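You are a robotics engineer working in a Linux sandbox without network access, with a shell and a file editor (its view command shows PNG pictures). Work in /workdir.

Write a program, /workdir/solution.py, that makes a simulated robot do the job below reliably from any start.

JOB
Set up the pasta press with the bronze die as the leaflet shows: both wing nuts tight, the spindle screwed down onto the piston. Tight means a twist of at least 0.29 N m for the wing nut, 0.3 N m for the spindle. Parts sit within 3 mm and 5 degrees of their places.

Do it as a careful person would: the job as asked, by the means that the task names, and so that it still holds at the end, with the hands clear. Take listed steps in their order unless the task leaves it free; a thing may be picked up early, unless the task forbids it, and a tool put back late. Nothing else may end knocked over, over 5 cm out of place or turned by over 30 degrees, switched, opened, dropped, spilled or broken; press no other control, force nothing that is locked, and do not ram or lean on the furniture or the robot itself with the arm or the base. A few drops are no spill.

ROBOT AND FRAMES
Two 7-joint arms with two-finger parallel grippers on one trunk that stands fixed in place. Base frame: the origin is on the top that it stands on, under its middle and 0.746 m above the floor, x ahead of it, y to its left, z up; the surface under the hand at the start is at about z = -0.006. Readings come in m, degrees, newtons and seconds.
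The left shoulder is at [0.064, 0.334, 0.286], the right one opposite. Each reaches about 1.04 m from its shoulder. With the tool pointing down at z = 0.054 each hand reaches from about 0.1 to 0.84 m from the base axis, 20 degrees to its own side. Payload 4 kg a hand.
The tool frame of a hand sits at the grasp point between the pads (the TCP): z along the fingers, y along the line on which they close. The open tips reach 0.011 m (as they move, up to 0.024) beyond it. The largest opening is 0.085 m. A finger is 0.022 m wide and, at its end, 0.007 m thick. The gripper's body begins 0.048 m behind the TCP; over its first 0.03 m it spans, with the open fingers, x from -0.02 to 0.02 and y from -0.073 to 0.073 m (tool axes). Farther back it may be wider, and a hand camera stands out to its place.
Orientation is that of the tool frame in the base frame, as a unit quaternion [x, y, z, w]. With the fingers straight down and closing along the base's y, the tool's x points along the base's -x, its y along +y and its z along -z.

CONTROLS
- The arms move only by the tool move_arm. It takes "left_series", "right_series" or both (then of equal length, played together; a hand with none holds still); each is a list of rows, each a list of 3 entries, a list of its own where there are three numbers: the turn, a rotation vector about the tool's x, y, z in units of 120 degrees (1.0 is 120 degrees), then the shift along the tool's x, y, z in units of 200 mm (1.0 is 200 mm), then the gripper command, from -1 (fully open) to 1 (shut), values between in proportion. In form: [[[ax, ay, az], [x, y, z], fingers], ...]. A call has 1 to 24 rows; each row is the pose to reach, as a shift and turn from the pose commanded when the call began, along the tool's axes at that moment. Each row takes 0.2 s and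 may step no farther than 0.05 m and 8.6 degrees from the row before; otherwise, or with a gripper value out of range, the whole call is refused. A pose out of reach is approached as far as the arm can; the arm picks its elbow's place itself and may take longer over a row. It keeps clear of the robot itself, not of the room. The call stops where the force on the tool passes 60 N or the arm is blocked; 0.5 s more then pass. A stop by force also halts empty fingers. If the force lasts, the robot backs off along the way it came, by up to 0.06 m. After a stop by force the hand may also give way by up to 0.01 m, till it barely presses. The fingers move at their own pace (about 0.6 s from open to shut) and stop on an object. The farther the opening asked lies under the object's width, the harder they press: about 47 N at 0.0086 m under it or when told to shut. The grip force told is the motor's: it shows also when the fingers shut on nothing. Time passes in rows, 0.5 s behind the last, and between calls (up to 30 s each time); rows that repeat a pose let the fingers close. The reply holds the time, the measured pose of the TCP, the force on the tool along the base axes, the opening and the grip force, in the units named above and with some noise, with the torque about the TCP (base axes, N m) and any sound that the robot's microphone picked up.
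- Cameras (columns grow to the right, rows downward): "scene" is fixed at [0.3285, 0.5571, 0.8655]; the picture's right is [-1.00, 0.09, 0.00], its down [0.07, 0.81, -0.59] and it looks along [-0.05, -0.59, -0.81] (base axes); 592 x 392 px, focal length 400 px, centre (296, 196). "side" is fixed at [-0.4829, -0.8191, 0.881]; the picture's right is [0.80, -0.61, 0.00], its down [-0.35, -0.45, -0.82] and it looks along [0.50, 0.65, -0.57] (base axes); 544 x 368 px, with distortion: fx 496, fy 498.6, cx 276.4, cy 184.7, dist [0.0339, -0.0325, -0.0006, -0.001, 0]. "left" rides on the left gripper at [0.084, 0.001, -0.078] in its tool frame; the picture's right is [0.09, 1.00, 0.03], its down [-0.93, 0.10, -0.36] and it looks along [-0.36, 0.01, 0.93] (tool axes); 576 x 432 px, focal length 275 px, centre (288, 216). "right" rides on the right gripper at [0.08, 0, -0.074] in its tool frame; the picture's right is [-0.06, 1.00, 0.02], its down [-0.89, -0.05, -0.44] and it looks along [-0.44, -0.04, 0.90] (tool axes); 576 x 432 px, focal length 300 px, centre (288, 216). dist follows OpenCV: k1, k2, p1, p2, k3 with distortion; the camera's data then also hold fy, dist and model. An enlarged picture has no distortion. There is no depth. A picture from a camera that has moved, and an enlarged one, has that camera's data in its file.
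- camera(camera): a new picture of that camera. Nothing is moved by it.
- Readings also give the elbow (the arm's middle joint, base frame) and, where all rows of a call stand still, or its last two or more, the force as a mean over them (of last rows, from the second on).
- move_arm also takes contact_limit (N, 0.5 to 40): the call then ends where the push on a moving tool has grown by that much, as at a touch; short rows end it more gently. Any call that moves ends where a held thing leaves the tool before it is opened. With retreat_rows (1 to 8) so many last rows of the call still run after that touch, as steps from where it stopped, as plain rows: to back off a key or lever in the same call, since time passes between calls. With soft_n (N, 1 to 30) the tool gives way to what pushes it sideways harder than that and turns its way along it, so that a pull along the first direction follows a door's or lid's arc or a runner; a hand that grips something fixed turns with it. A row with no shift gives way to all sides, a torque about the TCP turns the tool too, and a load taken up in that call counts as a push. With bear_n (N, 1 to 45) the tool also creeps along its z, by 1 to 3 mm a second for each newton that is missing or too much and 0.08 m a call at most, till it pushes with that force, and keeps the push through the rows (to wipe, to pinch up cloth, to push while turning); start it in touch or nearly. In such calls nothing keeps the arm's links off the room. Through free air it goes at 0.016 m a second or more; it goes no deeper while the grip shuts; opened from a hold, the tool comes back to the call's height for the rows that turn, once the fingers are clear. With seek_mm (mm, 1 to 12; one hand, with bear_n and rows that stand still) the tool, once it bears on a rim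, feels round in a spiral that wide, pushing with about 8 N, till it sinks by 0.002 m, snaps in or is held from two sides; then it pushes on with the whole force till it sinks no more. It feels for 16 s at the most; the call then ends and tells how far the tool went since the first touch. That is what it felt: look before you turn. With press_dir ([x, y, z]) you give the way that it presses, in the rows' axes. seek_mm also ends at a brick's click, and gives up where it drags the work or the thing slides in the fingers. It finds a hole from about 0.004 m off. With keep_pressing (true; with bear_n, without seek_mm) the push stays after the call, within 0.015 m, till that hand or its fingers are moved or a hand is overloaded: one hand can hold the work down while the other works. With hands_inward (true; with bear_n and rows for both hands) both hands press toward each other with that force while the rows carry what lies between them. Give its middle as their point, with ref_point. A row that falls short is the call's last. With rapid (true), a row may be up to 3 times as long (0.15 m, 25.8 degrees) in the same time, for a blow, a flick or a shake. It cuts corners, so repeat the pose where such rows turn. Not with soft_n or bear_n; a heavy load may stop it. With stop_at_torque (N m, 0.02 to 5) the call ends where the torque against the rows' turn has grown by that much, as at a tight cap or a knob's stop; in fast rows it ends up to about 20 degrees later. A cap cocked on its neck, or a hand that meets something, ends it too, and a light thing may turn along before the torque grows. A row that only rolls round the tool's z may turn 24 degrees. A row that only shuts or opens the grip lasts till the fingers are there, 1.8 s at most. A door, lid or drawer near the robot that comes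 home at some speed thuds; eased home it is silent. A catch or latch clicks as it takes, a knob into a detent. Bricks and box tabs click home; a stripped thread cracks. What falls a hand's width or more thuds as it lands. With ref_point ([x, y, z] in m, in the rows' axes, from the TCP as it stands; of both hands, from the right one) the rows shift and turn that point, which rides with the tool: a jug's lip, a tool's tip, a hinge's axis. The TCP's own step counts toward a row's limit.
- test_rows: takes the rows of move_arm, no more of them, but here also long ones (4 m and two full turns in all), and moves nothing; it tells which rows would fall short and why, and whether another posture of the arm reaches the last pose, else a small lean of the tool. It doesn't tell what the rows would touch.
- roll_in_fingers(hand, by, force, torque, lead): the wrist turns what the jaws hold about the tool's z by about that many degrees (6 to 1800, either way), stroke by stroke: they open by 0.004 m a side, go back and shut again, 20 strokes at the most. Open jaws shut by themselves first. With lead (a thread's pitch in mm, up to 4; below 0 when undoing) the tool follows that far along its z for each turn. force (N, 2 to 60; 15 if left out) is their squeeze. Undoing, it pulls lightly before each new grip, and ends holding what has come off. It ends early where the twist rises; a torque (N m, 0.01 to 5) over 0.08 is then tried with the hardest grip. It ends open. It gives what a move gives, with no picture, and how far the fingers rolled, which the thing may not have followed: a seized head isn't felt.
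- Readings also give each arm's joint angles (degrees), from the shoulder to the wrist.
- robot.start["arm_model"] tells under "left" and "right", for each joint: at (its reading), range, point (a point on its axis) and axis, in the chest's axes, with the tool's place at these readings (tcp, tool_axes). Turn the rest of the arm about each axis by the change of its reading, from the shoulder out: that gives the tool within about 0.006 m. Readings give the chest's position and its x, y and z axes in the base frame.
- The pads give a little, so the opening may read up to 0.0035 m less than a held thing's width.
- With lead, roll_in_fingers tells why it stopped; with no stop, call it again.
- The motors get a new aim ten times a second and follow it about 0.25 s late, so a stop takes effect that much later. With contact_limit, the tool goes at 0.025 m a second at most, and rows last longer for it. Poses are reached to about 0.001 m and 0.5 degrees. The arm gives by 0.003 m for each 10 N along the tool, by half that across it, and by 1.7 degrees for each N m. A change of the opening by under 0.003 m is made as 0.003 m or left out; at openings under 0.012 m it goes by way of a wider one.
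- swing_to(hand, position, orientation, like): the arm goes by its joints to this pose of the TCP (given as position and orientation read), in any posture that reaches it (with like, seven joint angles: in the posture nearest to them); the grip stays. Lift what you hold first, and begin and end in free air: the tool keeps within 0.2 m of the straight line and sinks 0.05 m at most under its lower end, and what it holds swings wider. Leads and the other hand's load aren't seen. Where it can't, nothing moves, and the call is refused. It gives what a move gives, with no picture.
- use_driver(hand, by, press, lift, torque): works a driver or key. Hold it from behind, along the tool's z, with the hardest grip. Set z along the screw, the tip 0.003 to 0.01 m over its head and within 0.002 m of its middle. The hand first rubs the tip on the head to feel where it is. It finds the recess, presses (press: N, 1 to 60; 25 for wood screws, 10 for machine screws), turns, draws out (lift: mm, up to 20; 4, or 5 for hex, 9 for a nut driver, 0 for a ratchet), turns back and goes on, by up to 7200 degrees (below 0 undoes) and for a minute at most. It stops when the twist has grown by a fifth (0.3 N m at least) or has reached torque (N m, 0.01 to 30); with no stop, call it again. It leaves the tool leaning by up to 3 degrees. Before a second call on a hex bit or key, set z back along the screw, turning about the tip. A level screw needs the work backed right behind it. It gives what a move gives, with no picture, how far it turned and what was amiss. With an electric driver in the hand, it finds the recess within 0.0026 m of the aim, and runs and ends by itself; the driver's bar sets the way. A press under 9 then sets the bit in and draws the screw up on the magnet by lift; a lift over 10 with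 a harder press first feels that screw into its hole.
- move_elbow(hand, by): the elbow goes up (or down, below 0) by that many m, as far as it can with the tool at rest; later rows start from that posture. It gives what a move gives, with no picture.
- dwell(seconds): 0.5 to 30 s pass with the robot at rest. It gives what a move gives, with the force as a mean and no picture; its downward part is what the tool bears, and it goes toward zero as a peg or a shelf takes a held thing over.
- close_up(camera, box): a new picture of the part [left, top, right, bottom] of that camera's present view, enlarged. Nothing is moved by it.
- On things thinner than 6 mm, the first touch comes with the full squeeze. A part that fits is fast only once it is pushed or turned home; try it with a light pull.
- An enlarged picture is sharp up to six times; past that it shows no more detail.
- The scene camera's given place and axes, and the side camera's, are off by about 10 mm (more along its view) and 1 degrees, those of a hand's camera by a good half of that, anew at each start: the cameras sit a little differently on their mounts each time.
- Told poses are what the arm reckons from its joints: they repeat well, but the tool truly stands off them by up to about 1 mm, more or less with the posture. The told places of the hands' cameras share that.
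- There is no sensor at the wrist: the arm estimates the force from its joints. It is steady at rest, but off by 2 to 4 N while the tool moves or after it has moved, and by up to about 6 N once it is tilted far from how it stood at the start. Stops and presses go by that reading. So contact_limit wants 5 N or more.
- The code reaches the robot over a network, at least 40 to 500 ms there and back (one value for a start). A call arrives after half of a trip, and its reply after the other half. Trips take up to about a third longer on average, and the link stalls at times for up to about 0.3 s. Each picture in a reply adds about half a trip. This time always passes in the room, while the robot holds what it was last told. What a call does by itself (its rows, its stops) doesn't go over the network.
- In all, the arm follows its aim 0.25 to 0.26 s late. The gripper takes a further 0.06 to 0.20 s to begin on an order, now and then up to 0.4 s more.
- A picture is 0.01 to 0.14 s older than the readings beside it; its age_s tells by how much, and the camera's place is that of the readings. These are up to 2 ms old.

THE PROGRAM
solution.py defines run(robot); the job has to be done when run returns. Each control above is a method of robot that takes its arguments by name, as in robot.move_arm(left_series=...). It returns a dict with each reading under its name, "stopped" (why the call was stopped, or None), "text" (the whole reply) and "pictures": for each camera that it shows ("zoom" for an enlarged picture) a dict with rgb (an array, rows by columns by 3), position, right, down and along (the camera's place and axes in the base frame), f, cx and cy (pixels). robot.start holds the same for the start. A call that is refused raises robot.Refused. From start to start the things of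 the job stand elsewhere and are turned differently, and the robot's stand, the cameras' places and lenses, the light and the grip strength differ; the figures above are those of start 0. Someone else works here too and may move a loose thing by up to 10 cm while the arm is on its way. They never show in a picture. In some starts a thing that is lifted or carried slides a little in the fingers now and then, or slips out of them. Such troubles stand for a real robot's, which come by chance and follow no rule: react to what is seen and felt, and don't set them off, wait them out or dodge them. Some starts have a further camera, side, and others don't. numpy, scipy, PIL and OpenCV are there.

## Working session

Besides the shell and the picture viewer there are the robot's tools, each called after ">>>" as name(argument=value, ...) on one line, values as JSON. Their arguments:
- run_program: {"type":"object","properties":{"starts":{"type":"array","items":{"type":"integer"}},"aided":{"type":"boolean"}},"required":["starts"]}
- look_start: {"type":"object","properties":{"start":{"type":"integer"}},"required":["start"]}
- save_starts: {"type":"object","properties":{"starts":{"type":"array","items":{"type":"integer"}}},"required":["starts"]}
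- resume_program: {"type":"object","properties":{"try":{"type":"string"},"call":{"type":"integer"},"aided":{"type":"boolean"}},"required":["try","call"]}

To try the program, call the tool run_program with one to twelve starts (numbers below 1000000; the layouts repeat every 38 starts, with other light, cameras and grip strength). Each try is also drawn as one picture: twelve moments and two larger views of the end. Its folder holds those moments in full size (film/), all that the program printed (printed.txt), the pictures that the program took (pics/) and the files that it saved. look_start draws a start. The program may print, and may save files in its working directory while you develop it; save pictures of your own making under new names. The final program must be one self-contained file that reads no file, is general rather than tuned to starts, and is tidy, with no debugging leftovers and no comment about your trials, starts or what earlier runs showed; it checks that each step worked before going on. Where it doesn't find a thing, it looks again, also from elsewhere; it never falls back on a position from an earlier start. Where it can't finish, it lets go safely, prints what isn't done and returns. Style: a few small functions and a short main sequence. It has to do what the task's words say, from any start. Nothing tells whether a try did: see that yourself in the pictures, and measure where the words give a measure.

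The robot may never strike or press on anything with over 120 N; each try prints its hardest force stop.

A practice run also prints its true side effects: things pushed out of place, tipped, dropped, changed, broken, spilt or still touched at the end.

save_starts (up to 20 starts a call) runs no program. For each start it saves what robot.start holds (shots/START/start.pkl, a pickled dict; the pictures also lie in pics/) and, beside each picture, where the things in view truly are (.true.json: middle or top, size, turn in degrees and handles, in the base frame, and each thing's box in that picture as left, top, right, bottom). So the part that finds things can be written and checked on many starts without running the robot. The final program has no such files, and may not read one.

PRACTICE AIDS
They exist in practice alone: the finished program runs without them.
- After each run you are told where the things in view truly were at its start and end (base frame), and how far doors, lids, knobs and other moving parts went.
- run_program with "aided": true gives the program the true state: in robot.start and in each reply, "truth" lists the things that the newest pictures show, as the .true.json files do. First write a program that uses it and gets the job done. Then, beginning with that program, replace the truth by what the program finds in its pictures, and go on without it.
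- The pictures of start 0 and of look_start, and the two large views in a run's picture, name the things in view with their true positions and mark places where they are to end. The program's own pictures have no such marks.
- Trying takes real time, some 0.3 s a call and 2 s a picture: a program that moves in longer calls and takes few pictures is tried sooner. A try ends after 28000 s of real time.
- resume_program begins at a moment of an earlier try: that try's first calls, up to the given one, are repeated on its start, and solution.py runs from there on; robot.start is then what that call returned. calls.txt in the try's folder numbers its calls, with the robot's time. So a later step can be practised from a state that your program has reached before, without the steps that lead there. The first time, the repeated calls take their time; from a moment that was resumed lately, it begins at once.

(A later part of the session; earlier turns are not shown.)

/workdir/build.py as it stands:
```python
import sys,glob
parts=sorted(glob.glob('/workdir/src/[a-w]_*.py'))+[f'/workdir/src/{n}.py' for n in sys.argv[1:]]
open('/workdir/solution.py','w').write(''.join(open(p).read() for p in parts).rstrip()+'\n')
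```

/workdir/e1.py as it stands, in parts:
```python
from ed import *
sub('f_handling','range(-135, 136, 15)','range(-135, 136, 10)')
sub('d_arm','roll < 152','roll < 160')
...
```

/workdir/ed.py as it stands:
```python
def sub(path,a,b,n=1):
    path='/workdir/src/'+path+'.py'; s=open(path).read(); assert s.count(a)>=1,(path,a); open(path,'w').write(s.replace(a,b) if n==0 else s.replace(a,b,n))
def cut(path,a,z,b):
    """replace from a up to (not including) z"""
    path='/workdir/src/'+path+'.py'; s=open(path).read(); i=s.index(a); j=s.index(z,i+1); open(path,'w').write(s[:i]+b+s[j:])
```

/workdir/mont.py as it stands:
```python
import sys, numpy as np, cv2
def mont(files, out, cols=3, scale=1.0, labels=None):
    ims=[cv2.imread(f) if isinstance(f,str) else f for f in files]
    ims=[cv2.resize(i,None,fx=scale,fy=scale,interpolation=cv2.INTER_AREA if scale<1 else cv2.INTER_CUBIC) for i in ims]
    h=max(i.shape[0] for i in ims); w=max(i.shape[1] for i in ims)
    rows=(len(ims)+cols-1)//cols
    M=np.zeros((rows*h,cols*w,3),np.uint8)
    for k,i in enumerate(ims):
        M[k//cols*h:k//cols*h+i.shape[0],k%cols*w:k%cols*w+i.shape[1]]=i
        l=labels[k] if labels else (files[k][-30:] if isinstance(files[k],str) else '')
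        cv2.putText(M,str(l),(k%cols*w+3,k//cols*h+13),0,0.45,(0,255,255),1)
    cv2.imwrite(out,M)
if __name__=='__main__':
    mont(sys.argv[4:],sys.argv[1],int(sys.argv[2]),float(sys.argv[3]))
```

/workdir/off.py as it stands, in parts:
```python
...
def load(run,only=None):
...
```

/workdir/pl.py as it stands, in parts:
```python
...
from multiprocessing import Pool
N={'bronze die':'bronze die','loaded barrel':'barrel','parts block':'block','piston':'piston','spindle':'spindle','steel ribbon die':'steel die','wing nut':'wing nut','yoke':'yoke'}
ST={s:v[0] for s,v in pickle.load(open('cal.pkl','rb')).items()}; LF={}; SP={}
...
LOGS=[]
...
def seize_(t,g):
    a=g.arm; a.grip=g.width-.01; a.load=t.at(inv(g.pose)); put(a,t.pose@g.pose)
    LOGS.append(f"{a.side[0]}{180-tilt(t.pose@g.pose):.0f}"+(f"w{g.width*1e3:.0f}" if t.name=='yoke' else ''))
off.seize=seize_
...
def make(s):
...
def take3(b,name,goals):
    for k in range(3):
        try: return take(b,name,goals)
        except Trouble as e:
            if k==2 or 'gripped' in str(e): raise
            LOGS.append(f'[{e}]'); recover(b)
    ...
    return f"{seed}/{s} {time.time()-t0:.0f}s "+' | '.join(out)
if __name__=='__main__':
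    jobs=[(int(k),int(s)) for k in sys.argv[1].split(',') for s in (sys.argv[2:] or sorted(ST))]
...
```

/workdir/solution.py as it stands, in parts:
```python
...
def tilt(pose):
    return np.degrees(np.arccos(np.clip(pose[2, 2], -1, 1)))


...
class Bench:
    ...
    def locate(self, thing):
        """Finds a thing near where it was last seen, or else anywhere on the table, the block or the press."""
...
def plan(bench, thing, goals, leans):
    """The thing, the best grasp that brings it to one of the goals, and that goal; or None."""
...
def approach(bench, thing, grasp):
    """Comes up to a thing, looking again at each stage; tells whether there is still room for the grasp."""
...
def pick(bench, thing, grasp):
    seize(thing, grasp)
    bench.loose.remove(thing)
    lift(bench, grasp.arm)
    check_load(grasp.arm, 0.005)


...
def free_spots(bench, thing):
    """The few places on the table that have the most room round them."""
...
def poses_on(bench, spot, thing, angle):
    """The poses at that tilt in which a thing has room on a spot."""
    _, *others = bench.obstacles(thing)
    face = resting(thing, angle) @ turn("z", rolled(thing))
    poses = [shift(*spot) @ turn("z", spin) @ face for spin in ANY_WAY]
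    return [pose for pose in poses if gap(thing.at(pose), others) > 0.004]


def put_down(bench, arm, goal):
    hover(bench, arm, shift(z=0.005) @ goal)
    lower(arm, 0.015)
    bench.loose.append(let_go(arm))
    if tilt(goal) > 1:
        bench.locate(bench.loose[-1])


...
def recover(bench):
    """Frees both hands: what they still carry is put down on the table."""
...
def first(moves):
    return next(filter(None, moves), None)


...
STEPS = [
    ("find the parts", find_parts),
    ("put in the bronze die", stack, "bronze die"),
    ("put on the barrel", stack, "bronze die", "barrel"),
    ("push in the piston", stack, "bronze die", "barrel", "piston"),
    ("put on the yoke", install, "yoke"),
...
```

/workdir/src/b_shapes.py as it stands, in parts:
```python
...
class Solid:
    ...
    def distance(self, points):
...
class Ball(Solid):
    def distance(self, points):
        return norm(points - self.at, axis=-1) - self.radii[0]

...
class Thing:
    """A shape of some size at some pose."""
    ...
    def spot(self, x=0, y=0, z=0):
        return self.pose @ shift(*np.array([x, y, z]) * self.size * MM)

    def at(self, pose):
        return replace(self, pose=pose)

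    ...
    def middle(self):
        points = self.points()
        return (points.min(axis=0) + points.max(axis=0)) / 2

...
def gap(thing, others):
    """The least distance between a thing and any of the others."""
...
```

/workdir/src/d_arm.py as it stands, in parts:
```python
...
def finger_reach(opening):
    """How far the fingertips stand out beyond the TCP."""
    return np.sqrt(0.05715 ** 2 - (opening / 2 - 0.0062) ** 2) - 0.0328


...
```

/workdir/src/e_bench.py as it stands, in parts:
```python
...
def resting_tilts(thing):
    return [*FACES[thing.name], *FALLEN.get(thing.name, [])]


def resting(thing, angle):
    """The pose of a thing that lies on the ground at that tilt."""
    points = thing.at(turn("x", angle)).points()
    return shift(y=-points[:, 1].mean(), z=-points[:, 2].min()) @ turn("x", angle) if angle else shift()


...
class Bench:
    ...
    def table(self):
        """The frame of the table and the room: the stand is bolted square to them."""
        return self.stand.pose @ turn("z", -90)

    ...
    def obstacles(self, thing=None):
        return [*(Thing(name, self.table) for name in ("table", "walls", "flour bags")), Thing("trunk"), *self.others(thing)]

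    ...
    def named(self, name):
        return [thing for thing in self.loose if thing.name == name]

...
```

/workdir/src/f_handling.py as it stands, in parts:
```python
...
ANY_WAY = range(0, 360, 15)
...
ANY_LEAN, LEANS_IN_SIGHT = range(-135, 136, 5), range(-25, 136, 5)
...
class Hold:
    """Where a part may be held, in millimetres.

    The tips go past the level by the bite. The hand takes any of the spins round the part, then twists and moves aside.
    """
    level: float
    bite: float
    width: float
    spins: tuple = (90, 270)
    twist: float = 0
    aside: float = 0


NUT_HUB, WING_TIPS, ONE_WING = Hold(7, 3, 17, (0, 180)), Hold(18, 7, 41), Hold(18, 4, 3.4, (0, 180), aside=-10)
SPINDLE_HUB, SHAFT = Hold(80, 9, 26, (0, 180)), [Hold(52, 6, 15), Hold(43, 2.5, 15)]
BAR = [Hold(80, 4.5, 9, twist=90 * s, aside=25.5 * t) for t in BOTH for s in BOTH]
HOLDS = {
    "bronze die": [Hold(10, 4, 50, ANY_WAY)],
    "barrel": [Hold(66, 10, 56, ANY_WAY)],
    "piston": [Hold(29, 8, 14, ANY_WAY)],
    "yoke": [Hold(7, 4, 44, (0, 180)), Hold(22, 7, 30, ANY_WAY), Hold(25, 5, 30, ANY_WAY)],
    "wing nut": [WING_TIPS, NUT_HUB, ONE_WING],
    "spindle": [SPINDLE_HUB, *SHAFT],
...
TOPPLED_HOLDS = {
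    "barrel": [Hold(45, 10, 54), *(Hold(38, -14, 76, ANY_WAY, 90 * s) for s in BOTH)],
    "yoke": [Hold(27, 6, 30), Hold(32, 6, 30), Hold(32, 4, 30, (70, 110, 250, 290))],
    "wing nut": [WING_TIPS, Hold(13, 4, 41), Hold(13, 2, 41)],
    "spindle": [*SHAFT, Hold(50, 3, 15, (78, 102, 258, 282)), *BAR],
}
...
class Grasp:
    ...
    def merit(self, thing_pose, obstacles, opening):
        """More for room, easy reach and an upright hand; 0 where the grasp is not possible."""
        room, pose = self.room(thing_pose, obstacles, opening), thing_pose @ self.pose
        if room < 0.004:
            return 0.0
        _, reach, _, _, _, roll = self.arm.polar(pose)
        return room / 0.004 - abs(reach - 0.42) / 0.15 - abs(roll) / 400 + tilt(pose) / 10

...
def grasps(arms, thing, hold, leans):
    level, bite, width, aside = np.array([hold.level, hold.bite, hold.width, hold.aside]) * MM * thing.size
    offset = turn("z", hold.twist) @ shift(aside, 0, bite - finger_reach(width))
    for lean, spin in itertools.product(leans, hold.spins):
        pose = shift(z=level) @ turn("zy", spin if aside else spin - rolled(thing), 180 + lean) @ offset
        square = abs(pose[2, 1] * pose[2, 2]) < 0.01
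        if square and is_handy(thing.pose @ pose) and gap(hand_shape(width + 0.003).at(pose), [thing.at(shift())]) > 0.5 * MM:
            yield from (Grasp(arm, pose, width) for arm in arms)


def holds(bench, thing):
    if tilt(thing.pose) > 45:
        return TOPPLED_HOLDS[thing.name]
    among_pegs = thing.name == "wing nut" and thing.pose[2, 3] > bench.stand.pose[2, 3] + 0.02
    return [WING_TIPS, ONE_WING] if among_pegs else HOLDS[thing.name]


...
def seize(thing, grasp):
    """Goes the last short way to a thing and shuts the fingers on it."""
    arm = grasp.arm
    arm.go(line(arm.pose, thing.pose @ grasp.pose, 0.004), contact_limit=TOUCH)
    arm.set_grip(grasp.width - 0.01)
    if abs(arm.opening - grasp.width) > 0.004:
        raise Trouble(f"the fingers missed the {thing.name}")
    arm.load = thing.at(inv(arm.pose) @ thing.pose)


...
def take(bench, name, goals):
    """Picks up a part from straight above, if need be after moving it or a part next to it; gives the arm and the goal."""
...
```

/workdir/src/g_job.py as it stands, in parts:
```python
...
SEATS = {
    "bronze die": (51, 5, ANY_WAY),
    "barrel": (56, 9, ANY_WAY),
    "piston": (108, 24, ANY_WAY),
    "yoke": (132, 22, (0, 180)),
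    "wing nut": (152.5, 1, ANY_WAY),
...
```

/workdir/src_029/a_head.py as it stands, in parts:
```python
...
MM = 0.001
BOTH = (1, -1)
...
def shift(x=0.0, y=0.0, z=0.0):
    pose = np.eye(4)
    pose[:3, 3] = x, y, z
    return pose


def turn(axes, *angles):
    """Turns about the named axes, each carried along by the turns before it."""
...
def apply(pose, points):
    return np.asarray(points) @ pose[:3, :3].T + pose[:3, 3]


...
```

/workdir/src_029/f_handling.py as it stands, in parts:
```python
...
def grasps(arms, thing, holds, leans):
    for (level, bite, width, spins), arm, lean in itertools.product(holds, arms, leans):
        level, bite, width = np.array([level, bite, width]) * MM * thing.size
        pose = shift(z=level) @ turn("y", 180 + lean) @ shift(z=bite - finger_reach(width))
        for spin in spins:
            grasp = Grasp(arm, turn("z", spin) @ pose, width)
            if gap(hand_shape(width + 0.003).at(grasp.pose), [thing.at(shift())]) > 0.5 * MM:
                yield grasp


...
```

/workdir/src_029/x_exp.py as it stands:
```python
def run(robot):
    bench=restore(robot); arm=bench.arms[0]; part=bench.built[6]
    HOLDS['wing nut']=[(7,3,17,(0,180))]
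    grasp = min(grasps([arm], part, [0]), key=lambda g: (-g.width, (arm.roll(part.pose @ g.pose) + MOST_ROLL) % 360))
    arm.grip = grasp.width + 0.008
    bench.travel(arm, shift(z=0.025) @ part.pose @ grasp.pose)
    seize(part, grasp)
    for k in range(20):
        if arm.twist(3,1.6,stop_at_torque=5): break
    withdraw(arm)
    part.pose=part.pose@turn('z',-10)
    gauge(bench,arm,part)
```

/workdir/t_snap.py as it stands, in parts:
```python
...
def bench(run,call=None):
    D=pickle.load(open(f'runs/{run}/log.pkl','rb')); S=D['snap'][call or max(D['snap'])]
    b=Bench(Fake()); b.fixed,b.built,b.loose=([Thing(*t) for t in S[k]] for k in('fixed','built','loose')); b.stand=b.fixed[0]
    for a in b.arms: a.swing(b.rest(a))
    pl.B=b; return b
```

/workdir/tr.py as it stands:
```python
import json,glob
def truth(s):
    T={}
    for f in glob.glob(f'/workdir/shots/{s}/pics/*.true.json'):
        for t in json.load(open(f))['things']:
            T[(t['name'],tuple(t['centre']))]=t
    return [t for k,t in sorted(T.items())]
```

View /workdir/v/a.png

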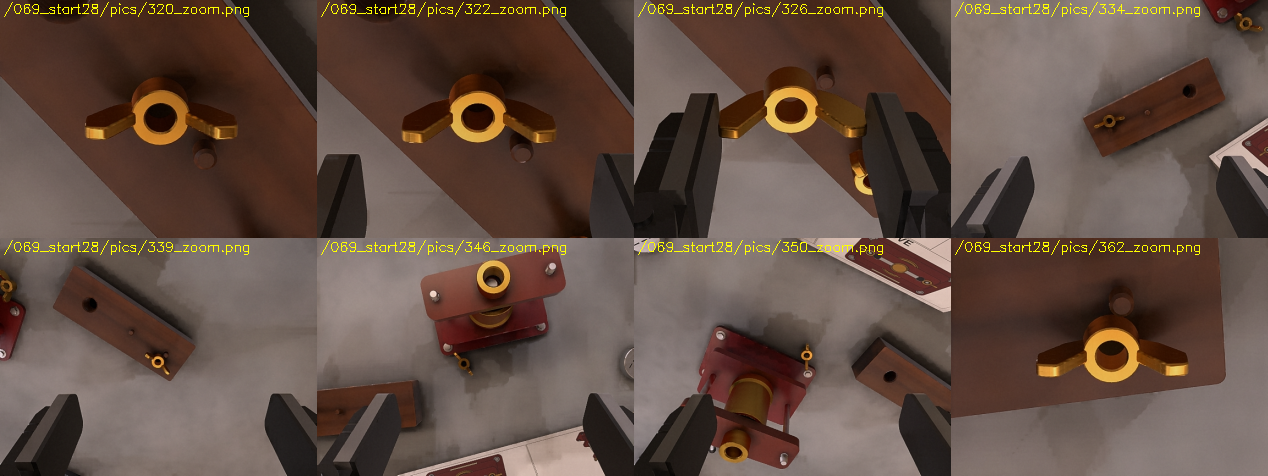

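```bash
cd /workdir && export OMP_NUM_THREADS=1 && python3 - <<'E'
from ed import *
sub('f_handling','''    The tips go past the level by the bite. The hand takes any of the spins round the part, then twists and moves aside.
''','''    The tips go by the bite past a point at that level and so far aside. There the hand takes any of the spins, leans and twists.
''')
sub('f_handling','''NUT_HUB, WING_TIPS, ONE_WING = Hold(7, 3, 17, (0, 180)), Hold(18, 7, 41), Hold(18, 4, 3.4, (0, 180), aside=-10)
''','''NUT_HUB, WING_TIPS = Hold(7, 3, 17, (0, 180)), Hold(18, 7, 41)
ONE_WING = [Hold(18, 4, 3.4, [90 - 90 * s], aside=14 * s) for s in BOTH]
''')
sub('f_handling','[WING_TIPS, NUT_HUB, ONE_WING]','[WING_TIPS, NUT_HUB, *ONE_WING]')
sub('f_handling','[WING_TIPS, ONE_WING]','[WING_TIPS, *ONE_WING]')
sub('f_handling','shift(aside, 0, bite - finger_reach(width))','shift(z=bite - finger_reach(width))')
sub('f_handling','pose = shift(z=level) @ turn("zy"','pose = shift(aside, 0, level) @ turn("zy"')
sub('f_handling','abs(arm.opening - grasp.width) > 0.004','abs(arm.opening - grasp.width) > min(0.004, grasp.width / 2)')
E
cat > t_pad.py <<'E'
"""least pad overlap (mm^2, within 1 mm of first touch) over all holds and leans"""
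from off import *
def overlap(th,g):
    tip=finger_reach(g.width); X,Z=np.meshgrid(np.arange(-10.75,11,.5)*MM,tip-np.arange(.25,38,.5)*MM)
    return min((th.at(shift()).distance(apply(g.pose,np.dstack([X,0*X+s*(g.width/2-MM),Z]).reshape(-1,3)))<0).sum()/4 for s in BOTH)
for name in HOLDS:
    for ang in resting_tilts(Thing(name)):
        th=Thing(name); th.pose=resting(th,ang)
        for h in (TOPPLED_HOLDS if ang>45 else HOLDS)[name]:
            o=[(overlap(th,g),l) for l in ANY_LEAN for g in grasps([None],th,replace(h,spins=list(h.spins)[::6] if len(h.spins)>6 else h.spins),[l])]
            print(name,ang,h.level,h.bite,h.width,h.aside,h.twist,len(o),o and (min(o),max(o)))
E
python3 t_pad.py | sed 's/np.float64//g'
cat > t_near.py <<'E'
"""t_near.py NAME N: share of resting places near the stand or block from which a first move exists"""
from pl import *
import pl
ORDER=['bronze die','barrel','piston','yoke','wing nut','spindle']
def setup(name,seed):
    rng=np.random.default_rng(seed); s=int(rng.choice(sorted(ST))); pl.B=b=make(s)
    for n in ORDER[:ORDER.index(name)]:
        for k,t in enumerate(b.named(n)): b.loose.remove(t); t.pose=b.stand.spot(56*(n=='wing nut')*(1-2*k),0,SEATS[n][0]); b.built.append(t)
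    th=b.named(name)[0]
    for t in b.named(name)[1:]: b.loose.remove(t)
    ang=rng.choice([a for a in resting_tilts(th) if a<135 and (a or name!='spindle')])
    while True:
        n=th.at(b.table@shift(*rng.uniform(-.35,.35,2))@turn('z',rng.uniform(0,360))@resting(th,ang))
        g,who=min((gap(n,[o]),o.name) for o in b.obstacles(th)[1:])
        if 0<g<.03 and who in('stand','block'): th.pose=n.pose; return b,th,ang,g,who,s
def one(a):
    name,seed=a; b,th,ang,g,who,s=setup(name,seed); t0=time.time(); ob=b.obstacles(th)
    can=next(((h,x) for h in holds(b,th) for x in grasps(b.arms,th,h,ANY_LEAN) if x.merit(th.pose,ob,x.opening)),None)
    return seed,s,ang,who,round(g*1e3),(apply(inv(b.table),th.middle())[:2]*1e3).round(),can and can[0].width
if __name__=='__main__':
    for name in sys.argv[2:]:
        R=Pool(2).map(one,[(name,k) for k in range(int(sys.argv[1]))],1)
        for key in sorted({r[2:4] for r in R}):
            A=[r for r in R if r[2:4]==key]; print(name,*key,f"{sum(bool(r[-1]) for r in A)}/{len(A)}",'fail:',' '.join(f"{r[0]}:g{r[4]}" for r in A if not r[-1]),flush=True)
E
time python3 t_near.py 160 "wing nut"
```

```text
bronze die 0 10 4 50 0 0 92 (((109.25), -5), ((132.0), 55))
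barrel 0 66 10 56 0 0 92 (((81.25), -50), ((85.0), 0))
barrel 92 45 10 54 0 0 40 (((321.0), -95), ((417.25), 40))
barrel 92 38 -14 76 0 90 2 (((92.0), -90), ((92.0), 90))
barrel 92 38 -14 76 0 -90 2 (((92.0), -90), ((92.0), 90))
piston 0 29 8 14 0 0 92 (((99.0), 0), ((129.5), 55))
yoke 0 7 4 44 0 0 46 (((198.0), 0), ((263.25), 55))
yoke 0 22 7 30 0 0 28 (((158.75), -10), ((161.0), 0))
yoke 0 25 5 30 0 0 92 (((104.0), -5), ((133.5), 55))
yoke 90 27 6 30 0 0 26 (((107.0), -35), ((150.0), 90))
yoke 90 32 6 30 0 0 30 (((53.5), -35), ((97.0), 105))
yoke 90 32 4 30 0 0 44 (((33.5), -40), ((82.75), 90))
yoke 112 27 6 30 0 0 16 (((128.0), -60), ((150.0), 90))
yoke 112 32 6 30 0 0 20 (((74.0), -60), ((97.0), 105))
yoke 112 32 4 30 0 0 28 (((52.25), -60), ((82.75), 90))
wing nut 0 18 7 41 0 0 46 (((27.0), 0), ((31.25), 55))
wing nut 0 7 3 17 0 0 46 (((62.75), -5), ((74.75), 55))
wing nut 0 18 4 3.4 14 0 13 (((67.75), -5), ((89.25), 55))
wing nut 0 18 4 3.4 -14 0 13 (((67.75), -5), ((89.25), 55))
wing nut 90 18 7 41 0 0 42 (((27.0), -90), ((31.25), 130))
wing nut 90 13 4 41 0 0 42 (((19.75), -135), ((31.0), 65))
wing nut 90 13 2 41 0 0 42 (((10.75), -135), ((31.0), 65))
spindle 0 80 9 26 0 0 46 (((182.75), -10), ((190.75), 45))
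spindle 0 52 6 15 0 0 0 []
spindle 0 43 2.5 15 0 0 12 (((132.5), -55), ((141.75), 45))
spindle 86 52 6 15 0 0 32 (((154.0), -90), ((178.5), 135))
spindle 86 43 2.5 15 0 0 38 (((132.0), -90), ((141.75), 135))
spindle 86 50 3 15 0 0 68 (((139.0), -125), ((148.75), 95))
spindle 86 80 4.5 9 25.5 90 2 (((132.0), -90), ((132.0), 90))
spindle 86 80 4.5 9 25.5 -90 2 (((132.0), -90), ((132.0), 90))
spindle 86 80 4.5 9 -25.5 90 2 (((132.0), -90), ((132.0), 90))
spindle 86 80 4.5 9 -25.5 -90 2 (((132.0), -90), ((132.0), 90))
spindle 180 52 6 15 0 0 12 (((172.25), -125), ((178.5), 135))
spindle 180 43 2.5 15 0 0 12 (((132.5), -125), ((141.75), 135))
spindle 180 50 3 15 0 0 24 (((139.0), -125), ((147.0), 135))
spindle 180 80 4.5 9 25.5 90 0 []
spindle 180 80 4.5 9 25.5 -90 0 []
spindle 180 80 4.5 9 -25.5 90 0 []
spindle 180 80 4.5 9 -25.5 -90 0 []
wing nut 0 block 30/31 fail: 67:g6
wing nut 0 stand 32/34 fail: 85:g1 130:g7
wing nut 90 block 28/41 fail: 9:g2 17:g6 23:g20 72:g7 80:g1 87:g2 89:g15 104:g2 107:g4 119:g15 125:g6 141:g12 145:g16
wing nut 90 stand 34/54 fail: 7:g20 10:g8 14:g13 28:g10 50:g3 55:g21 57:g3 82:g1 95:g13 100:g1 109:g13 121:g4 123:g28 124:g1 137:g4 138:g14 140:g6 144:g1 154:g11 159:g2
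real	1m24.390s
user	2m44.494s
sys	0m0.172s
```

```bash
cd /workdir && export OMP_NUM_THREADS=1; diff /tmp/src_bak_068/f_handling.py src/f_handling.py | cut -c1-150; python3 - <<'E'
from ed import *
sub('f_handling','[WING_TIPS, Hold(13, 4, 41), Hold(13, 2, 41)]','[WING_TIPS, Hold(13, 4, 41), Hold(13, 2, 41), *(Hold(8.5, 5, 17, ANY_WAY, 90 * s) for s in BOTH)]')
E
time python3 t_near.py 160 "wing nut"; time timeout 400 python3 t_near.py 60 "bronze die" piston spindle
```

```text
13c13
<     The tips go past the level by the bite. The hand takes any of the spins round the part, then twists and moves aside.
---
>     The tips go by the bite past a point at that level and so far aside. There the hand takes any of the spins, leans and twists.
23c23,24
< NUT_HUB, WING_TIPS, ONE_WING = Hold(7, 3, 17, (0, 180)), Hold(18, 7, 41), Hold(18, 4, 3.4, (0, 180), aside=-10)
---
> NUT_HUB, WING_TIPS = Hold(7, 3, 17, (0, 180)), Hold(18, 7, 41)
> ONE_WING = [Hold(18, 4, 3.4, [90 - 90 * s], aside=14 * s) for s in BOTH]
31c32
<     "wing nut": [WING_TIPS, NUT_HUB, ONE_WING],
---
>     "wing nut": [WING_TIPS, NUT_HUB, *ONE_WING],
96c97
<     offset = turn("z", hold.twist) @ shift(aside, 0, bite - finger_reach(width))
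---
>     offset = turn("z", hold.twist) @ shift(z=bite - finger_reach(width))
98c99
<         pose = shift(z=level) @ turn("zy", spin if aside else spin - rolled(thing), 180 + lean) @ offset
---
>         pose = shift(aside, 0, level) @ turn("zy", spin if aside else spin - rolled(thing), 180 + lean) @ offset
108c109
<     return [WING_TIPS, ONE_WING] if among_pegs else HOLDS[thing.name]
---
>     return [WING_TIPS, *ONE_WING] if among_pegs else HOLDS[thing.name]
129c130
<     if abs(arm.opening - grasp.width) > 0.004:
---
>     if abs(arm.opening - grasp.width) > min(0.004, grasp.width / 2):
wing nut 0 block 30/31 fail: 67:g6
wing nut 0 stand 32/34 fail: 85:g1 130:g7
wing nut 90 block 33/41 fail: 9:g2 17:g6 23:g20 80:g1 104:g2 107:g4 125:g6 141:g12
wing nut 90 stand 40/54 fail: 10:g8 14:g13 28:g10 50:g3 57:g3 82:g1 95:g13 100:g1 121:g4 124:g1 137:g4 138:g14 144:g1 154:g11
bronze die 0 block 29/29 fail: 
bronze die 0 stand 31/31 fail: 
piston 0 block 29/29 fail: 
piston 0 stand 31/31 fail: 
spindle 86 block 24/25 fail: 3:g0
spindle 86 stand 35/35 fail: 
real	1m26.035s
user	2m48.204s
sys	0m0.159s

real	1m47.776s
user	3m32.540s
sys	0m0.358s
```

```bash
cd /workdir && export OMP_NUM_THREADS=1 && time timeout 570 python3 t_near.py 80 barrel yoke
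```

```text
barrel 0 block 19/19 fail: 
barrel 0 stand 17/17 fail: 
barrel 92 block 13/13 fail: 
barrel 92 stand 31/31 fail: 
yoke 0 block 6/6 fail: 
yoke 0 stand 15/15 fail: 
yoke 90 block 10/11 fail: 70:g2
yoke 90 stand 11/17 fail: 6:g0 33:g5 45:g1 48:g1 49:g1 78:g1
yoke 112 block 11/14 fail: 51:g6 64:g10 76:g12
yoke 112 stand 11/17 fail: 4:g7 9:g7 21:g7 23:g10 31:g13 40:g2
real	0m31.399s
user	1m0.164s
sys	0m0.237s
```

```bash
cd /workdir && python3 - <<'E'
import glob,re,collections
# where did slipped parts end up? (dev logs)
rows=[]
for f in sorted(glob.glob('runs/0[2-6]*/printed.txt')):
    L=open(f).read().splitlines(); last=None
    for i,l in enumerate(L):
        if m:=re.match(r'> pick .*?r\d+\s+([a-z ]+)\[(.*?) yaw',l): last=m[1],m[2]
        if 'left the tool' in l and l.startswith('   c') and last:
            z=re.search(r'\[(.*?) yaw',l)[1]
            nx=next((re.search(r'\[(.*?) yaw .*? tilt (.*?)\]',k).groups() for k in L[i:] if k.startswith('> pick') and last[0] in k),None)
            rows.append((last[0],f[5:-12],last[1],z,nx))
print(len(rows),collections.Counter(r[0] for r in rows))
for r in sorted(rows):
    if r[0] in('wing nut','spindle','yoke'): print(*r,sep=' | ')
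E
```

```text
82 Counter({'barrel': 31, 'bronze die': 15, 'yoke': 11, 'spindle': 10, 'wing nut': 8, 'piston': 7})
spindle | 028_start5 | 331.1 48.1 157.2 | 329.0 48.5 290.5 | None
spindle | 030_start12 | 458.4 -374.5 -0.8 | 456.7 -292.7 87.1 | None
spindle | 032_start15 | 243.3 -265.3 1.7 | 349.0 29.3 238.1 | None
spindle | 059_start41 | 348.3 68.2 1.1 | 326.2 87.8 144.1 | ('370.4 40.1 5.4', '89.1')
spindle | 059_start52 | 459.2 -46.1 6.6 | 421.6 -10.6 69.1 | ('490.4 -63.0 7.2', '86.3')
spindle | 060_start84 | 377.2 9.6 6.3 | 352.4 58.0 67.6 | ('403.8 0.5 5.5', '85.5')
spindle | 060_start87 | 234.9 -347.6 2.4 | 271.5 -307.0 174.2 | ('200.3 -385.7 3.0', '86.1')
spindle | 061_start90 | 409.9 -0.8 -2.0 | 409.7 -1.1 223.0 | ('408.1 10.8 6.2', '85.9')
spindle | 067_start155 | 347.5 68.5 2.1 | 327.8 89.8 64.1 | ('369.7 70.9 0.8', '86.2')
spindle | 068_start126 | 454.4 -378.0 -0.3 | 440.7 -326.9 61.6 | ('480.3 -398.3 -0.6', '86.0')
wing nut | 029_start0 | 242.4 -283.8 27.1 | 254.3 -32.4 211.0 | ('254.2 -48.6 -5.8', '0.0')
wing nut | 029_start1 | 266.9 -447.2 34.7 | 419.2 91.5 149.7 | ('439.8 52.5 -0.3', '0.0')
wing nut | 037_start12 | 477.6 241.8 -7.4 | 413.1 142.9 146.5 | None
wing nut | 053_start44 | 358.3 -165.5 34.1 | 352.1 -156.6 113.1 | ('348.1 -212.9 36.8', '0.0')
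wing nut | 060_start84 | 177.3 -332.6 33.4 | 400.4 -290.4 116.7 | ('184.2 -386.2 34.8', '0.0')
wing nut | 060_start87 | 489.2 -264.4 30.0 | 372.4 -38.8 239.7 | ('381.7 -48.5 -3.6', '0.0')
wing nut | 065_start26 | 445.3 -283.1 35.1 | 440.3 -274.5 239.5 | ('384.6 -198.2 0.4', '0.0')
wing nut | 067_start101 | 351.7 -157.0 33.9 | 311.7 73.9 240.0 | ('319.6 -227.6 34.4', '0.0')
yoke | 029_start1 | 45.9 -135.5 -0.0 | 46.0 -136.3 76.2 | ('45.9 -137.2 -1.5', '0.0')
yoke | 029_start4 | 89.2 -140.9 -3.2 | 90.3 -141.5 63.1 | ('95.2 -141.0 -2.7', '0.0')
yoke | 031_start12 | 104.7 -144.1 -8.2 | 106.9 -144.2 56.8 | ('108.3 -144.1 -7.9', '0.0')
yoke | 032_start17 | 204.8 -371.2 -9.8 | 204.2 -366.9 205.4 | ('205.8 -369.3 -9.6', '0.0')
yoke | 040_start0 | 379.2 -104.3 -6.2 | 342.5 -35.6 183.3 | ('357.8 -20.7 16.9', '111.6')
yoke | 043_start46 | 315.7 -189.6 -1.2 | 313.9 -189.6 210.8 | ('316.5 -187.8 -1.4', '0.0')
yoke | 043_start46 | 333.2 -98.1 -2.2 | 333.0 -98.5 65.1 | ('315.7 -189.6 -1.2', '0.0')
yoke | 053_start44 | 157.1 -280.6 -0.0 | 218.4 -238.3 196.1 | ('153.7 -283.3 22.7', '90.1')
yoke | 059_start52 | 170.0 -120.9 -0.5 | 169.2 -120.8 188.7 | ('175.5 -121.7 0.3', '0.0')
yoke | 059_start52 | 175.5 -121.7 0.3 | 175.5 -121.0 145.3 | ('185.4 -125.6 0.3', '0.0')
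yoke | 059_start52 | 185.4 -125.6 0.3 | 190.2 -118.3 211.0 | ('188.8 -128.2 -0.6', '0.0')
```

```bash
cd /workdir && python3 - <<'E'
import glob,re,collections
C=collections.Counter(); S=collections.Counter(); rows=[]; seen=set()
for f in sorted(glob.glob('runs/0[2-6]*/printed.txt'))[::-1]:
    s=re.search(r'start(\d+)',f); L=open(f).read().splitlines()
    if not s or s[1] in seen or not any('fit#5 stand' in l for l in L) or not any('left the tool' in l for l in L): continue
    seen.add(s[1]); last=None
    for i,l in enumerate(L):
        if m:=re.match(r'> pick c(\d+) t(\d+).*?r\d+\s+([a-z ]+)\[(.*?) yaw .*? tilt (.*?)\]',l): last=(m[3],float(m[5])>45); C[last]+=1; t0=int(m[2]); c0=int(m[1])
        if 'left the tool' in l and l.startswith('   c') and last:
            S[last]+=1; m=re.match(r'\s+c(\d+) t(\d+).*?\[\S+ \S+ (\S+) yaw',l)
            if last[0]=='barrel': rows.append((s[1],last[1],int(m[1])-c0,int(m[2])-t0,m[3]))
print(len(seen))
for k in sorted(C): print(k,S[k],C[k],round(S[k]/C[k],2))
print(rows)
E
```

```text
29
('barrel', False) 18 52 0.35
('barrel', True) 2 12 0.17
('bronze die', False) 13 68 0.19
('piston', False) 7 39 0.18
('spindle', False) 2 26 0.08
('spindle', True) 7 45 0.16
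('wing nut', False) 5 66 0.08
('wing nut', True) 0 1 0.0
('yoke', False) 8 35 0.23
('yoke', True) 0 3 0.0
[('126', False, 3, 6, '104.4'), ('126', True, 6, 9, '127.4'), ('126', False, 6, 8, '238.6'), ('155', False, 3, 6, '106.6'), ('87', False, 3, 7, '111.1'), ('87', True, 7, 16, '234.9'), ('85', False, 3, 7, '107.8'), ('78', False, 6, 10, '213.2'), ('55', False, 14, 20, '109.0'), ('46', False, 15, 22, '230.7'), ('49', False, 13, 22, '210.6'), ('49', False, 13, 22, '269.9'), ('48', False, 13, 20, '270.2'), ('47', False, 13, 18, '151.5'), ('53', False, 14, 18, '198.7'), ('53', False, 10, 16, '110.6'), ('53', False, 14, 22, '240.3'), ('0', False, 10, 16, '106.8'), ('14', False, 13, 21, '180.9'), ('7', False, 8, 25, '108.3')]
```

```bash
cd /workdir && cat src/x_exp.py src/x_topple.py; export OMP_NUM_THREADS=1; cat > t_near2.py <<'E'
"""whole take() from near places: t_near2.py NAME FROM TO"""
from t_near import *
import pl
def two(a):
    b,th,ang,g,who,s=setup(*a); LOGS.clear(); t0=time.time()
    level,dip,spins=SEATS[a[0]]; goals=[b.stand.spot(56*(a[0]=='wing nut'),0,level)@turn('z',x) for x in spins]
    try: take3(b,a[0],goals)
    except Trouble as e: LOGS.append(f'FAIL {e}')
    return f"{a[1]} L{s} T{ang} {who} g{g*1e3:.0f} {time.time()-t0:.0f}s "+' '.join(LOGS)
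if __name__=='__main__':
    for r in Pool(2).imap(two,[(sys.argv[1],k) for k in range(int(sys.argv[2]),int(sys.argv[3]))]): print(r,flush=True)
E
sed -i "s/if t.name=='yoke' else/if t.name in('yoke','wing nut') else/" pl.py; timeout 560 python3 t_near2.py "wing nut" 0 40
```

```text
def run(robot):
    bench=restore(robot)
    for a in bench.arms: a.last_aim=a.pose
    for name in NAMES:
        for k in range(3):
            try:
                recover(bench)
                thing=max(bench.named(name),key=lambda t:tilt(t.pose)) if not k else bench.named(name)[-1]
                bench.locate(thing)
                for _ in range(3):
                    if tilt(thing.pose)<20: break
                    t0=time.time(); thing,grasp,goal=first(stopovers(bench,thing))
                    if not thing: raise Trouble('no plan')
                    print('##',name,V(thing.pose),'grasp',V(grasp.pose),'goal',V(goal),round(time.time()-t0))
                    pick(bench,thing,grasp); put_down(bench,grasp.arm,goal); thing=bench.loose[-1]
                bench.locate(thing); print('## now',name,V(thing.pose)); break
            except Trouble as t: print('## Trouble:',name,str(t)[:120])
    attempt(robot,bench,recover); attempt(robot,bench,stand_clear)
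def run(robot):
    bench=restore(robot)
    for a in bench.arms: a.last_aim=a.pose
    for name in NAMES:
        for k in range(3):
            try:
                recover(bench)
                thing=max(bench.named(name),key=lambda t:tilt(t.pose)) if not k else bench.named(name)[-1]
                bench.locate(thing)
                for _ in range(3):
                    if tilt(thing.pose)<20: break
                    t0=time.time(); thing,grasp,goal=first(stopovers(bench,thing))
                    if not thing: raise Trouble('no plan')
                    print('##',name,V(thing.pose),'grasp',V(grasp.pose),'goal',V(goal),round(time.time()-t0))
                    pick(bench,thing,grasp); put_down(bench,grasp.arm,goal); thing=bench.loose[-1]
                bench.locate(thing); print('## now',name,V(thing.pose)); break
            except Trouble as t: print('## Trouble:',name,str(t)[:120])
    attempt(robot,bench,recover); attempt(robot,bench,stand_clear)
0 L23 T90 block g23 58s r5w42 ->45,30T90 l15w42 ->45,29T22 l0w42
1 L13 T90 block g29 7s l15w39 ->47,0T22 r0w39
2 L23 T0 stand g23 2s r0w17
3 L22 T0 stand g8 6s r15w17 ->43,11 l0w42
4 L20 T90 stand g9 87s r10w41 ->12,14T90 r15w41 ->13,15T22 r0w41
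5 L18 T90 stand g13 8s r15w39 ->45,-1T22 l0w39
6 L12 T90 block g29 79s l15w38 ->30,16T90 r15w38 ->30,15T22 l0w38
7 L26 T90 stand g20 77s r0w17 ->28,25T90 r15w42 ->27,25T22 r0w42
8 L20 T0 stand g13 4s r25w41 ->13,15 r0w41
9 L11 T90 block g2 259s FAIL the wing nut cannot be gripped
10 L21 T90 stand g8 227s FAIL the wing nut cannot be gripped
11 L3 T0 stand g27 1s r0w38
12 L17 T0 stand g21 2s l0w17
13 L25 T90 block g16 9s l15w41 ->16,-14T22 l0w41
```

```bash
cd /workdir && pkill -f t_near2.py; P=$(python3 -c "import json;print(json.load(open('runs/069_start28/pics/000_left.json'))['position'])"); cat > src/x_nut.py <<E


_holds=holds; FORCE=[]
def holds(bench,thing):
    return FORCE if FORCE and thing.name=='wing nut' else _holds(bench,thing)
def trial(bench):
    global FORCE
    if norm(np.array(SPY.start['pictures']['left']['position'])-$P)<.002: return
    for label,FORCE,leans,ang in [('wing20',ONE_WING,[20,25],0),('wing45',ONE_WING,[45,50],0),('lay',[],range(-135,136,5),90),('ends',TOPPLED_HOLDS['wing nut'][-2:],ANY_LEAN,90),('ends-lean',[replace(h,spins=(60,75,105,120,240,255,285,300)) for h in TOPPLED_HOLDS['wing nut'][-2:]],ANY_LEAN,90)]:
        for k in range(2):
            try:
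                recover(bench); thing=bench.named('wing nut')[-1]; bench.locate(thing); print('## at',V(thing.pose))
                move=first(plan(bench,thing,poses_on(bench,spot,thing,ang),leans) for spot in free_spots(bench,thing))
                if not move: print('## no plan',label); break
                print('##',label,V(move[1].pose),'goal',V(move[2]))
                if approach(bench,*move[:2]):
                    pick(bench,*move[:2]); print('## opening',move[1].arm.opening,move[1].width); put_down(bench,move[1].arm,move[2]); break
            except Trouble as t: print('## Trouble:',label,str(t)[:120])
    FORCE=[]; recover(bench); bench.locate(bench.named('wing nut')[-1]); print('## at',V(bench.named('wing nut')[-1].pose))
    globals()['holds']=lambda bench,thing: ONE_WING if thing.name=='wing nut' and len(bench.built)==4 and tilt(thing.pose)<45 else _holds(bench,thing)
STEPS.insert(1,('trial',trial))
E
python3 build.py dev x_nut && python3 -c "import solution" && grep -n "Hold(8.5" solution.py
```

```text
1017:    "wing nut": [WING_TIPS, Hold(13, 4, 41), Hold(13, 2, 41), *(Hold(8.5, 5, 17, ANY_WAY, 90 * s) for s in BOTH)],
```

>>> run_program(starts=[28,29,30,31], aided=true)

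```text
start 28: the program ran to its end; ended at 1761 s after 890 calls; force stops 0; side effects: none; picture: runs/070_start28/film.png
truly, at the start (base frame, m): bronze die middle [0.401, -0.133, -0.003], turned 172.0 degrees; loaded barrel middle [0.432, 0.263, 0.028], turned -46.0 degrees; piston middle [0.433, 0.016, 0.008], turned 123.0 degrees; yoke middle [0.227, -0.23, 0.005], turned -96.0 degrees; wing nut middle [0.41, -0.277, 0.035], turned 136.0 degrees; wing nut middle [0.393, -0.347, 0.035], turned -102.0 degrees; spindle middle [0.132, -0.017, 0.001], turned 25.0 degrees; flour bag middle [0.684, -0.469, 0.094], turned -107.0 degrees; parts block middle [0.411, -0.287, 0.011], turned -94.0 degrees; leaflet middle [0.596, -0.042, 0.116], turned -85.0 degrees; flour bag middle [0.679, -0.611, 0.094], turned -87.0 degrees; steel ribbon die middle [0.421, 0.137, -0.003], turned -40.0 degrees
truly, at the end (base frame, m): bronze die middle [0.309, -0.067, 0.048], turned -158.0 degrees; loaded barrel middle [0.309, -0.068, 0.083], turned -90.0 degrees; piston middle [0.309, -0.068, 0.115], turned 108.0 degrees; yoke middle [0.308, -0.068, 0.136], turned -88.0 degrees; wing nut middle [0.306, -0.012, 0.144], turned 167.0 degrees; wing nut middle [0.31, -0.123, 0.144], turned -95.0 degrees; spindle middle [0.308, -0.068, 0.178], turned 50.0 degrees; flour bag middle [0.684, -0.469, 0.094], turned -107.0 degrees; parts block middle [0.411, -0.287, 0.011], turned -94.0 degrees; flour bag middle [0.679, -0.611, 0.094], turned -87.0 degrees

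start 29: the program ran to its end; ended at 2131 s after 1042 calls; force stops 0; side effects: none; picture: runs/070_start29/film.png
truly, at the start (base frame, m): bronze die middle [0.409, 0.231, 0.005], turned -86.0 degrees; loaded barrel middle [0.108, 0.05, 0.036], turned 4.0 degrees; piston middle [0.375, 0.388, 0.016], turned -169.0 degrees; yoke middle [0.376, 0.025, 0.013], turned -64.0 degrees; wing nut middle [0.349, -0.193, 0.044], turned -75.0 degrees; wing nut middle [0.336, -0.258, 0.044], turned -35.0 degrees; spindle middle [0.203, -0.213, 0.008], turned 5.0 degrees; parts block middle [0.37, -0.18, 0.019], turned -102.0 degrees; leaflet middle [0.575, 0.096, 0.12], turned -94.0 degrees; steel ribbon die middle [0.339, 0.198, 0.005], turned -77.0 degrees; flour bag middle [0.557, -0.393, 0.098], turned -94.0 degrees
truly, at the end (base frame, m): bronze die middle [0.249, 0.055, 0.057], turned -115.0 degrees; loaded barrel middle [0.249, 0.055, 0.094], turned 4.0 degrees; piston middle [0.25, 0.055, 0.127], turned 131.0 degrees; yoke middle [0.249, 0.056, 0.148], turned -95.0 degrees; wing nut middle [0.254, 0.113, 0.157], turned 71.0 degrees; wing nut middle [0.244, -0.001, 0.157], turned 89.0 degrees; spindle middle [0.249, 0.056, 0.192], turned 126.0 degrees; flour bag middle [0.557, -0.393, 0.098], turned -94.0 degrees; flour bag middle [0.542, -0.559, 0.098], turned -137.0 degrees; parts block middle [0.37, -0.18, 0.019], turned -102.0 degrees

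start 30: the program ran to its end; ended at 1819 s after 1005 calls; force stops 0; side effects: none; picture: runs/070_start30/film.png
truly, at the start (base frame, m): bronze die middle [0.186, 0.053, 0.005], turned -77.0 degrees; loaded barrel middle [0.348, 0.358, 0.034], turned 59.0 degrees; piston middle [0.343, 0.106, 0.016], turned 47.0 degrees; yoke middle [0.237, -0.292, 0.013], turned -128.0 degrees; wing nut middle [0.354, -0.126, 0.041], turned -36.0 degrees; wing nut middle [0.335, -0.167, 0.041], turned -25.0 degrees; spindle middle [0.109, -0.096, 0.009], turned 80.0 degrees; leaflet middle [0.558, 0.052, 0.128], turned -92.0 degrees; parts block middle [0.355, -0.104, 0.018], turned -87.0 degrees; steel ribbon die middle [0.364, 0.23, 0.005], turned -103.0 degrees; flour bag middle [0.622, -0.346, 0.105]
truly, at the end (base frame, m): bronze die middle [0.267, 0.061, 0.053], turned 148.0 degrees; loaded barrel middle [0.267, 0.061, 0.087], turned -1.0 degrees; piston middle [0.267, 0.061, 0.117], turned 17.0 degrees; yoke middle [0.267, 0.061, 0.137], turned -93.0 degrees; wing nut middle [0.269, 0.114, 0.145], turned 38.0 degrees; wing nut middle [0.264, 0.009, 0.145], turned -31.0 degrees; spindle middle [0.267, 0.061, 0.178], turned -86.0 degrees; flour bag middle [0.622, -0.346, 0.105]; flour bag middle [0.611, -0.522, 0.105]

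start 31: the program ran to its end; ended at 2175 s after 1153 calls; force stops 0; side effects: none; picture: runs/070_start31/film.png
truly, at the start (base frame, m): bronze die middle [0.134, 0.082, 0.0], turned 153.0 degrees; loaded barrel middle [0.445, 0.147, 0.032], turned 167.0 degrees; piston middle [0.347, 0.372, 0.011], turned 72.0 degrees; yoke middle [0.407, 0.008, 0.008], turned -104.0 degrees; wing nut middle [0.407, -0.232, 0.039], turned -171.0 degrees; wing nut middle [0.402, -0.27, 0.039], turned -130.0 degrees; spindle middle [0.275, -0.104, 0.004], turned 119.0 degrees; parts block middle [0.409, -0.204, 0.014], turned -96.0 degrees; leaflet middle [0.621, 0.082, 0.132], turned -89.0 degrees; flour bag middle [0.69, -0.338, 0.096]; steel ribbon die middle [0.452, 0.262, 0.0], turned -114.0 degrees
truly, at the end (base frame, m): bronze die middle [0.327, 0.082, 0.052], turned 123.0 degrees; loaded barrel middle [0.328, 0.082, 0.088], turned 152.0 degrees; piston middle [0.328, 0.082, 0.121], turned 12.0 degrees; yoke middle [0.327, 0.082, 0.142], turned -91.0 degrees; wing nut middle [0.329, 0.139, 0.15], turned 69.0 degrees; wing nut middle [0.326, 0.026, 0.15], turned 7.0 degrees; spindle middle [0.327, 0.082, 0.185], turned -45.0 degrees; parts block middle [0.409, -0.204, 0.014], turned -96.0 degrees; flour bag middle [0.69, -0.338, 0.096]; flour bag middle [0.678, -0.52, 0.096]
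```

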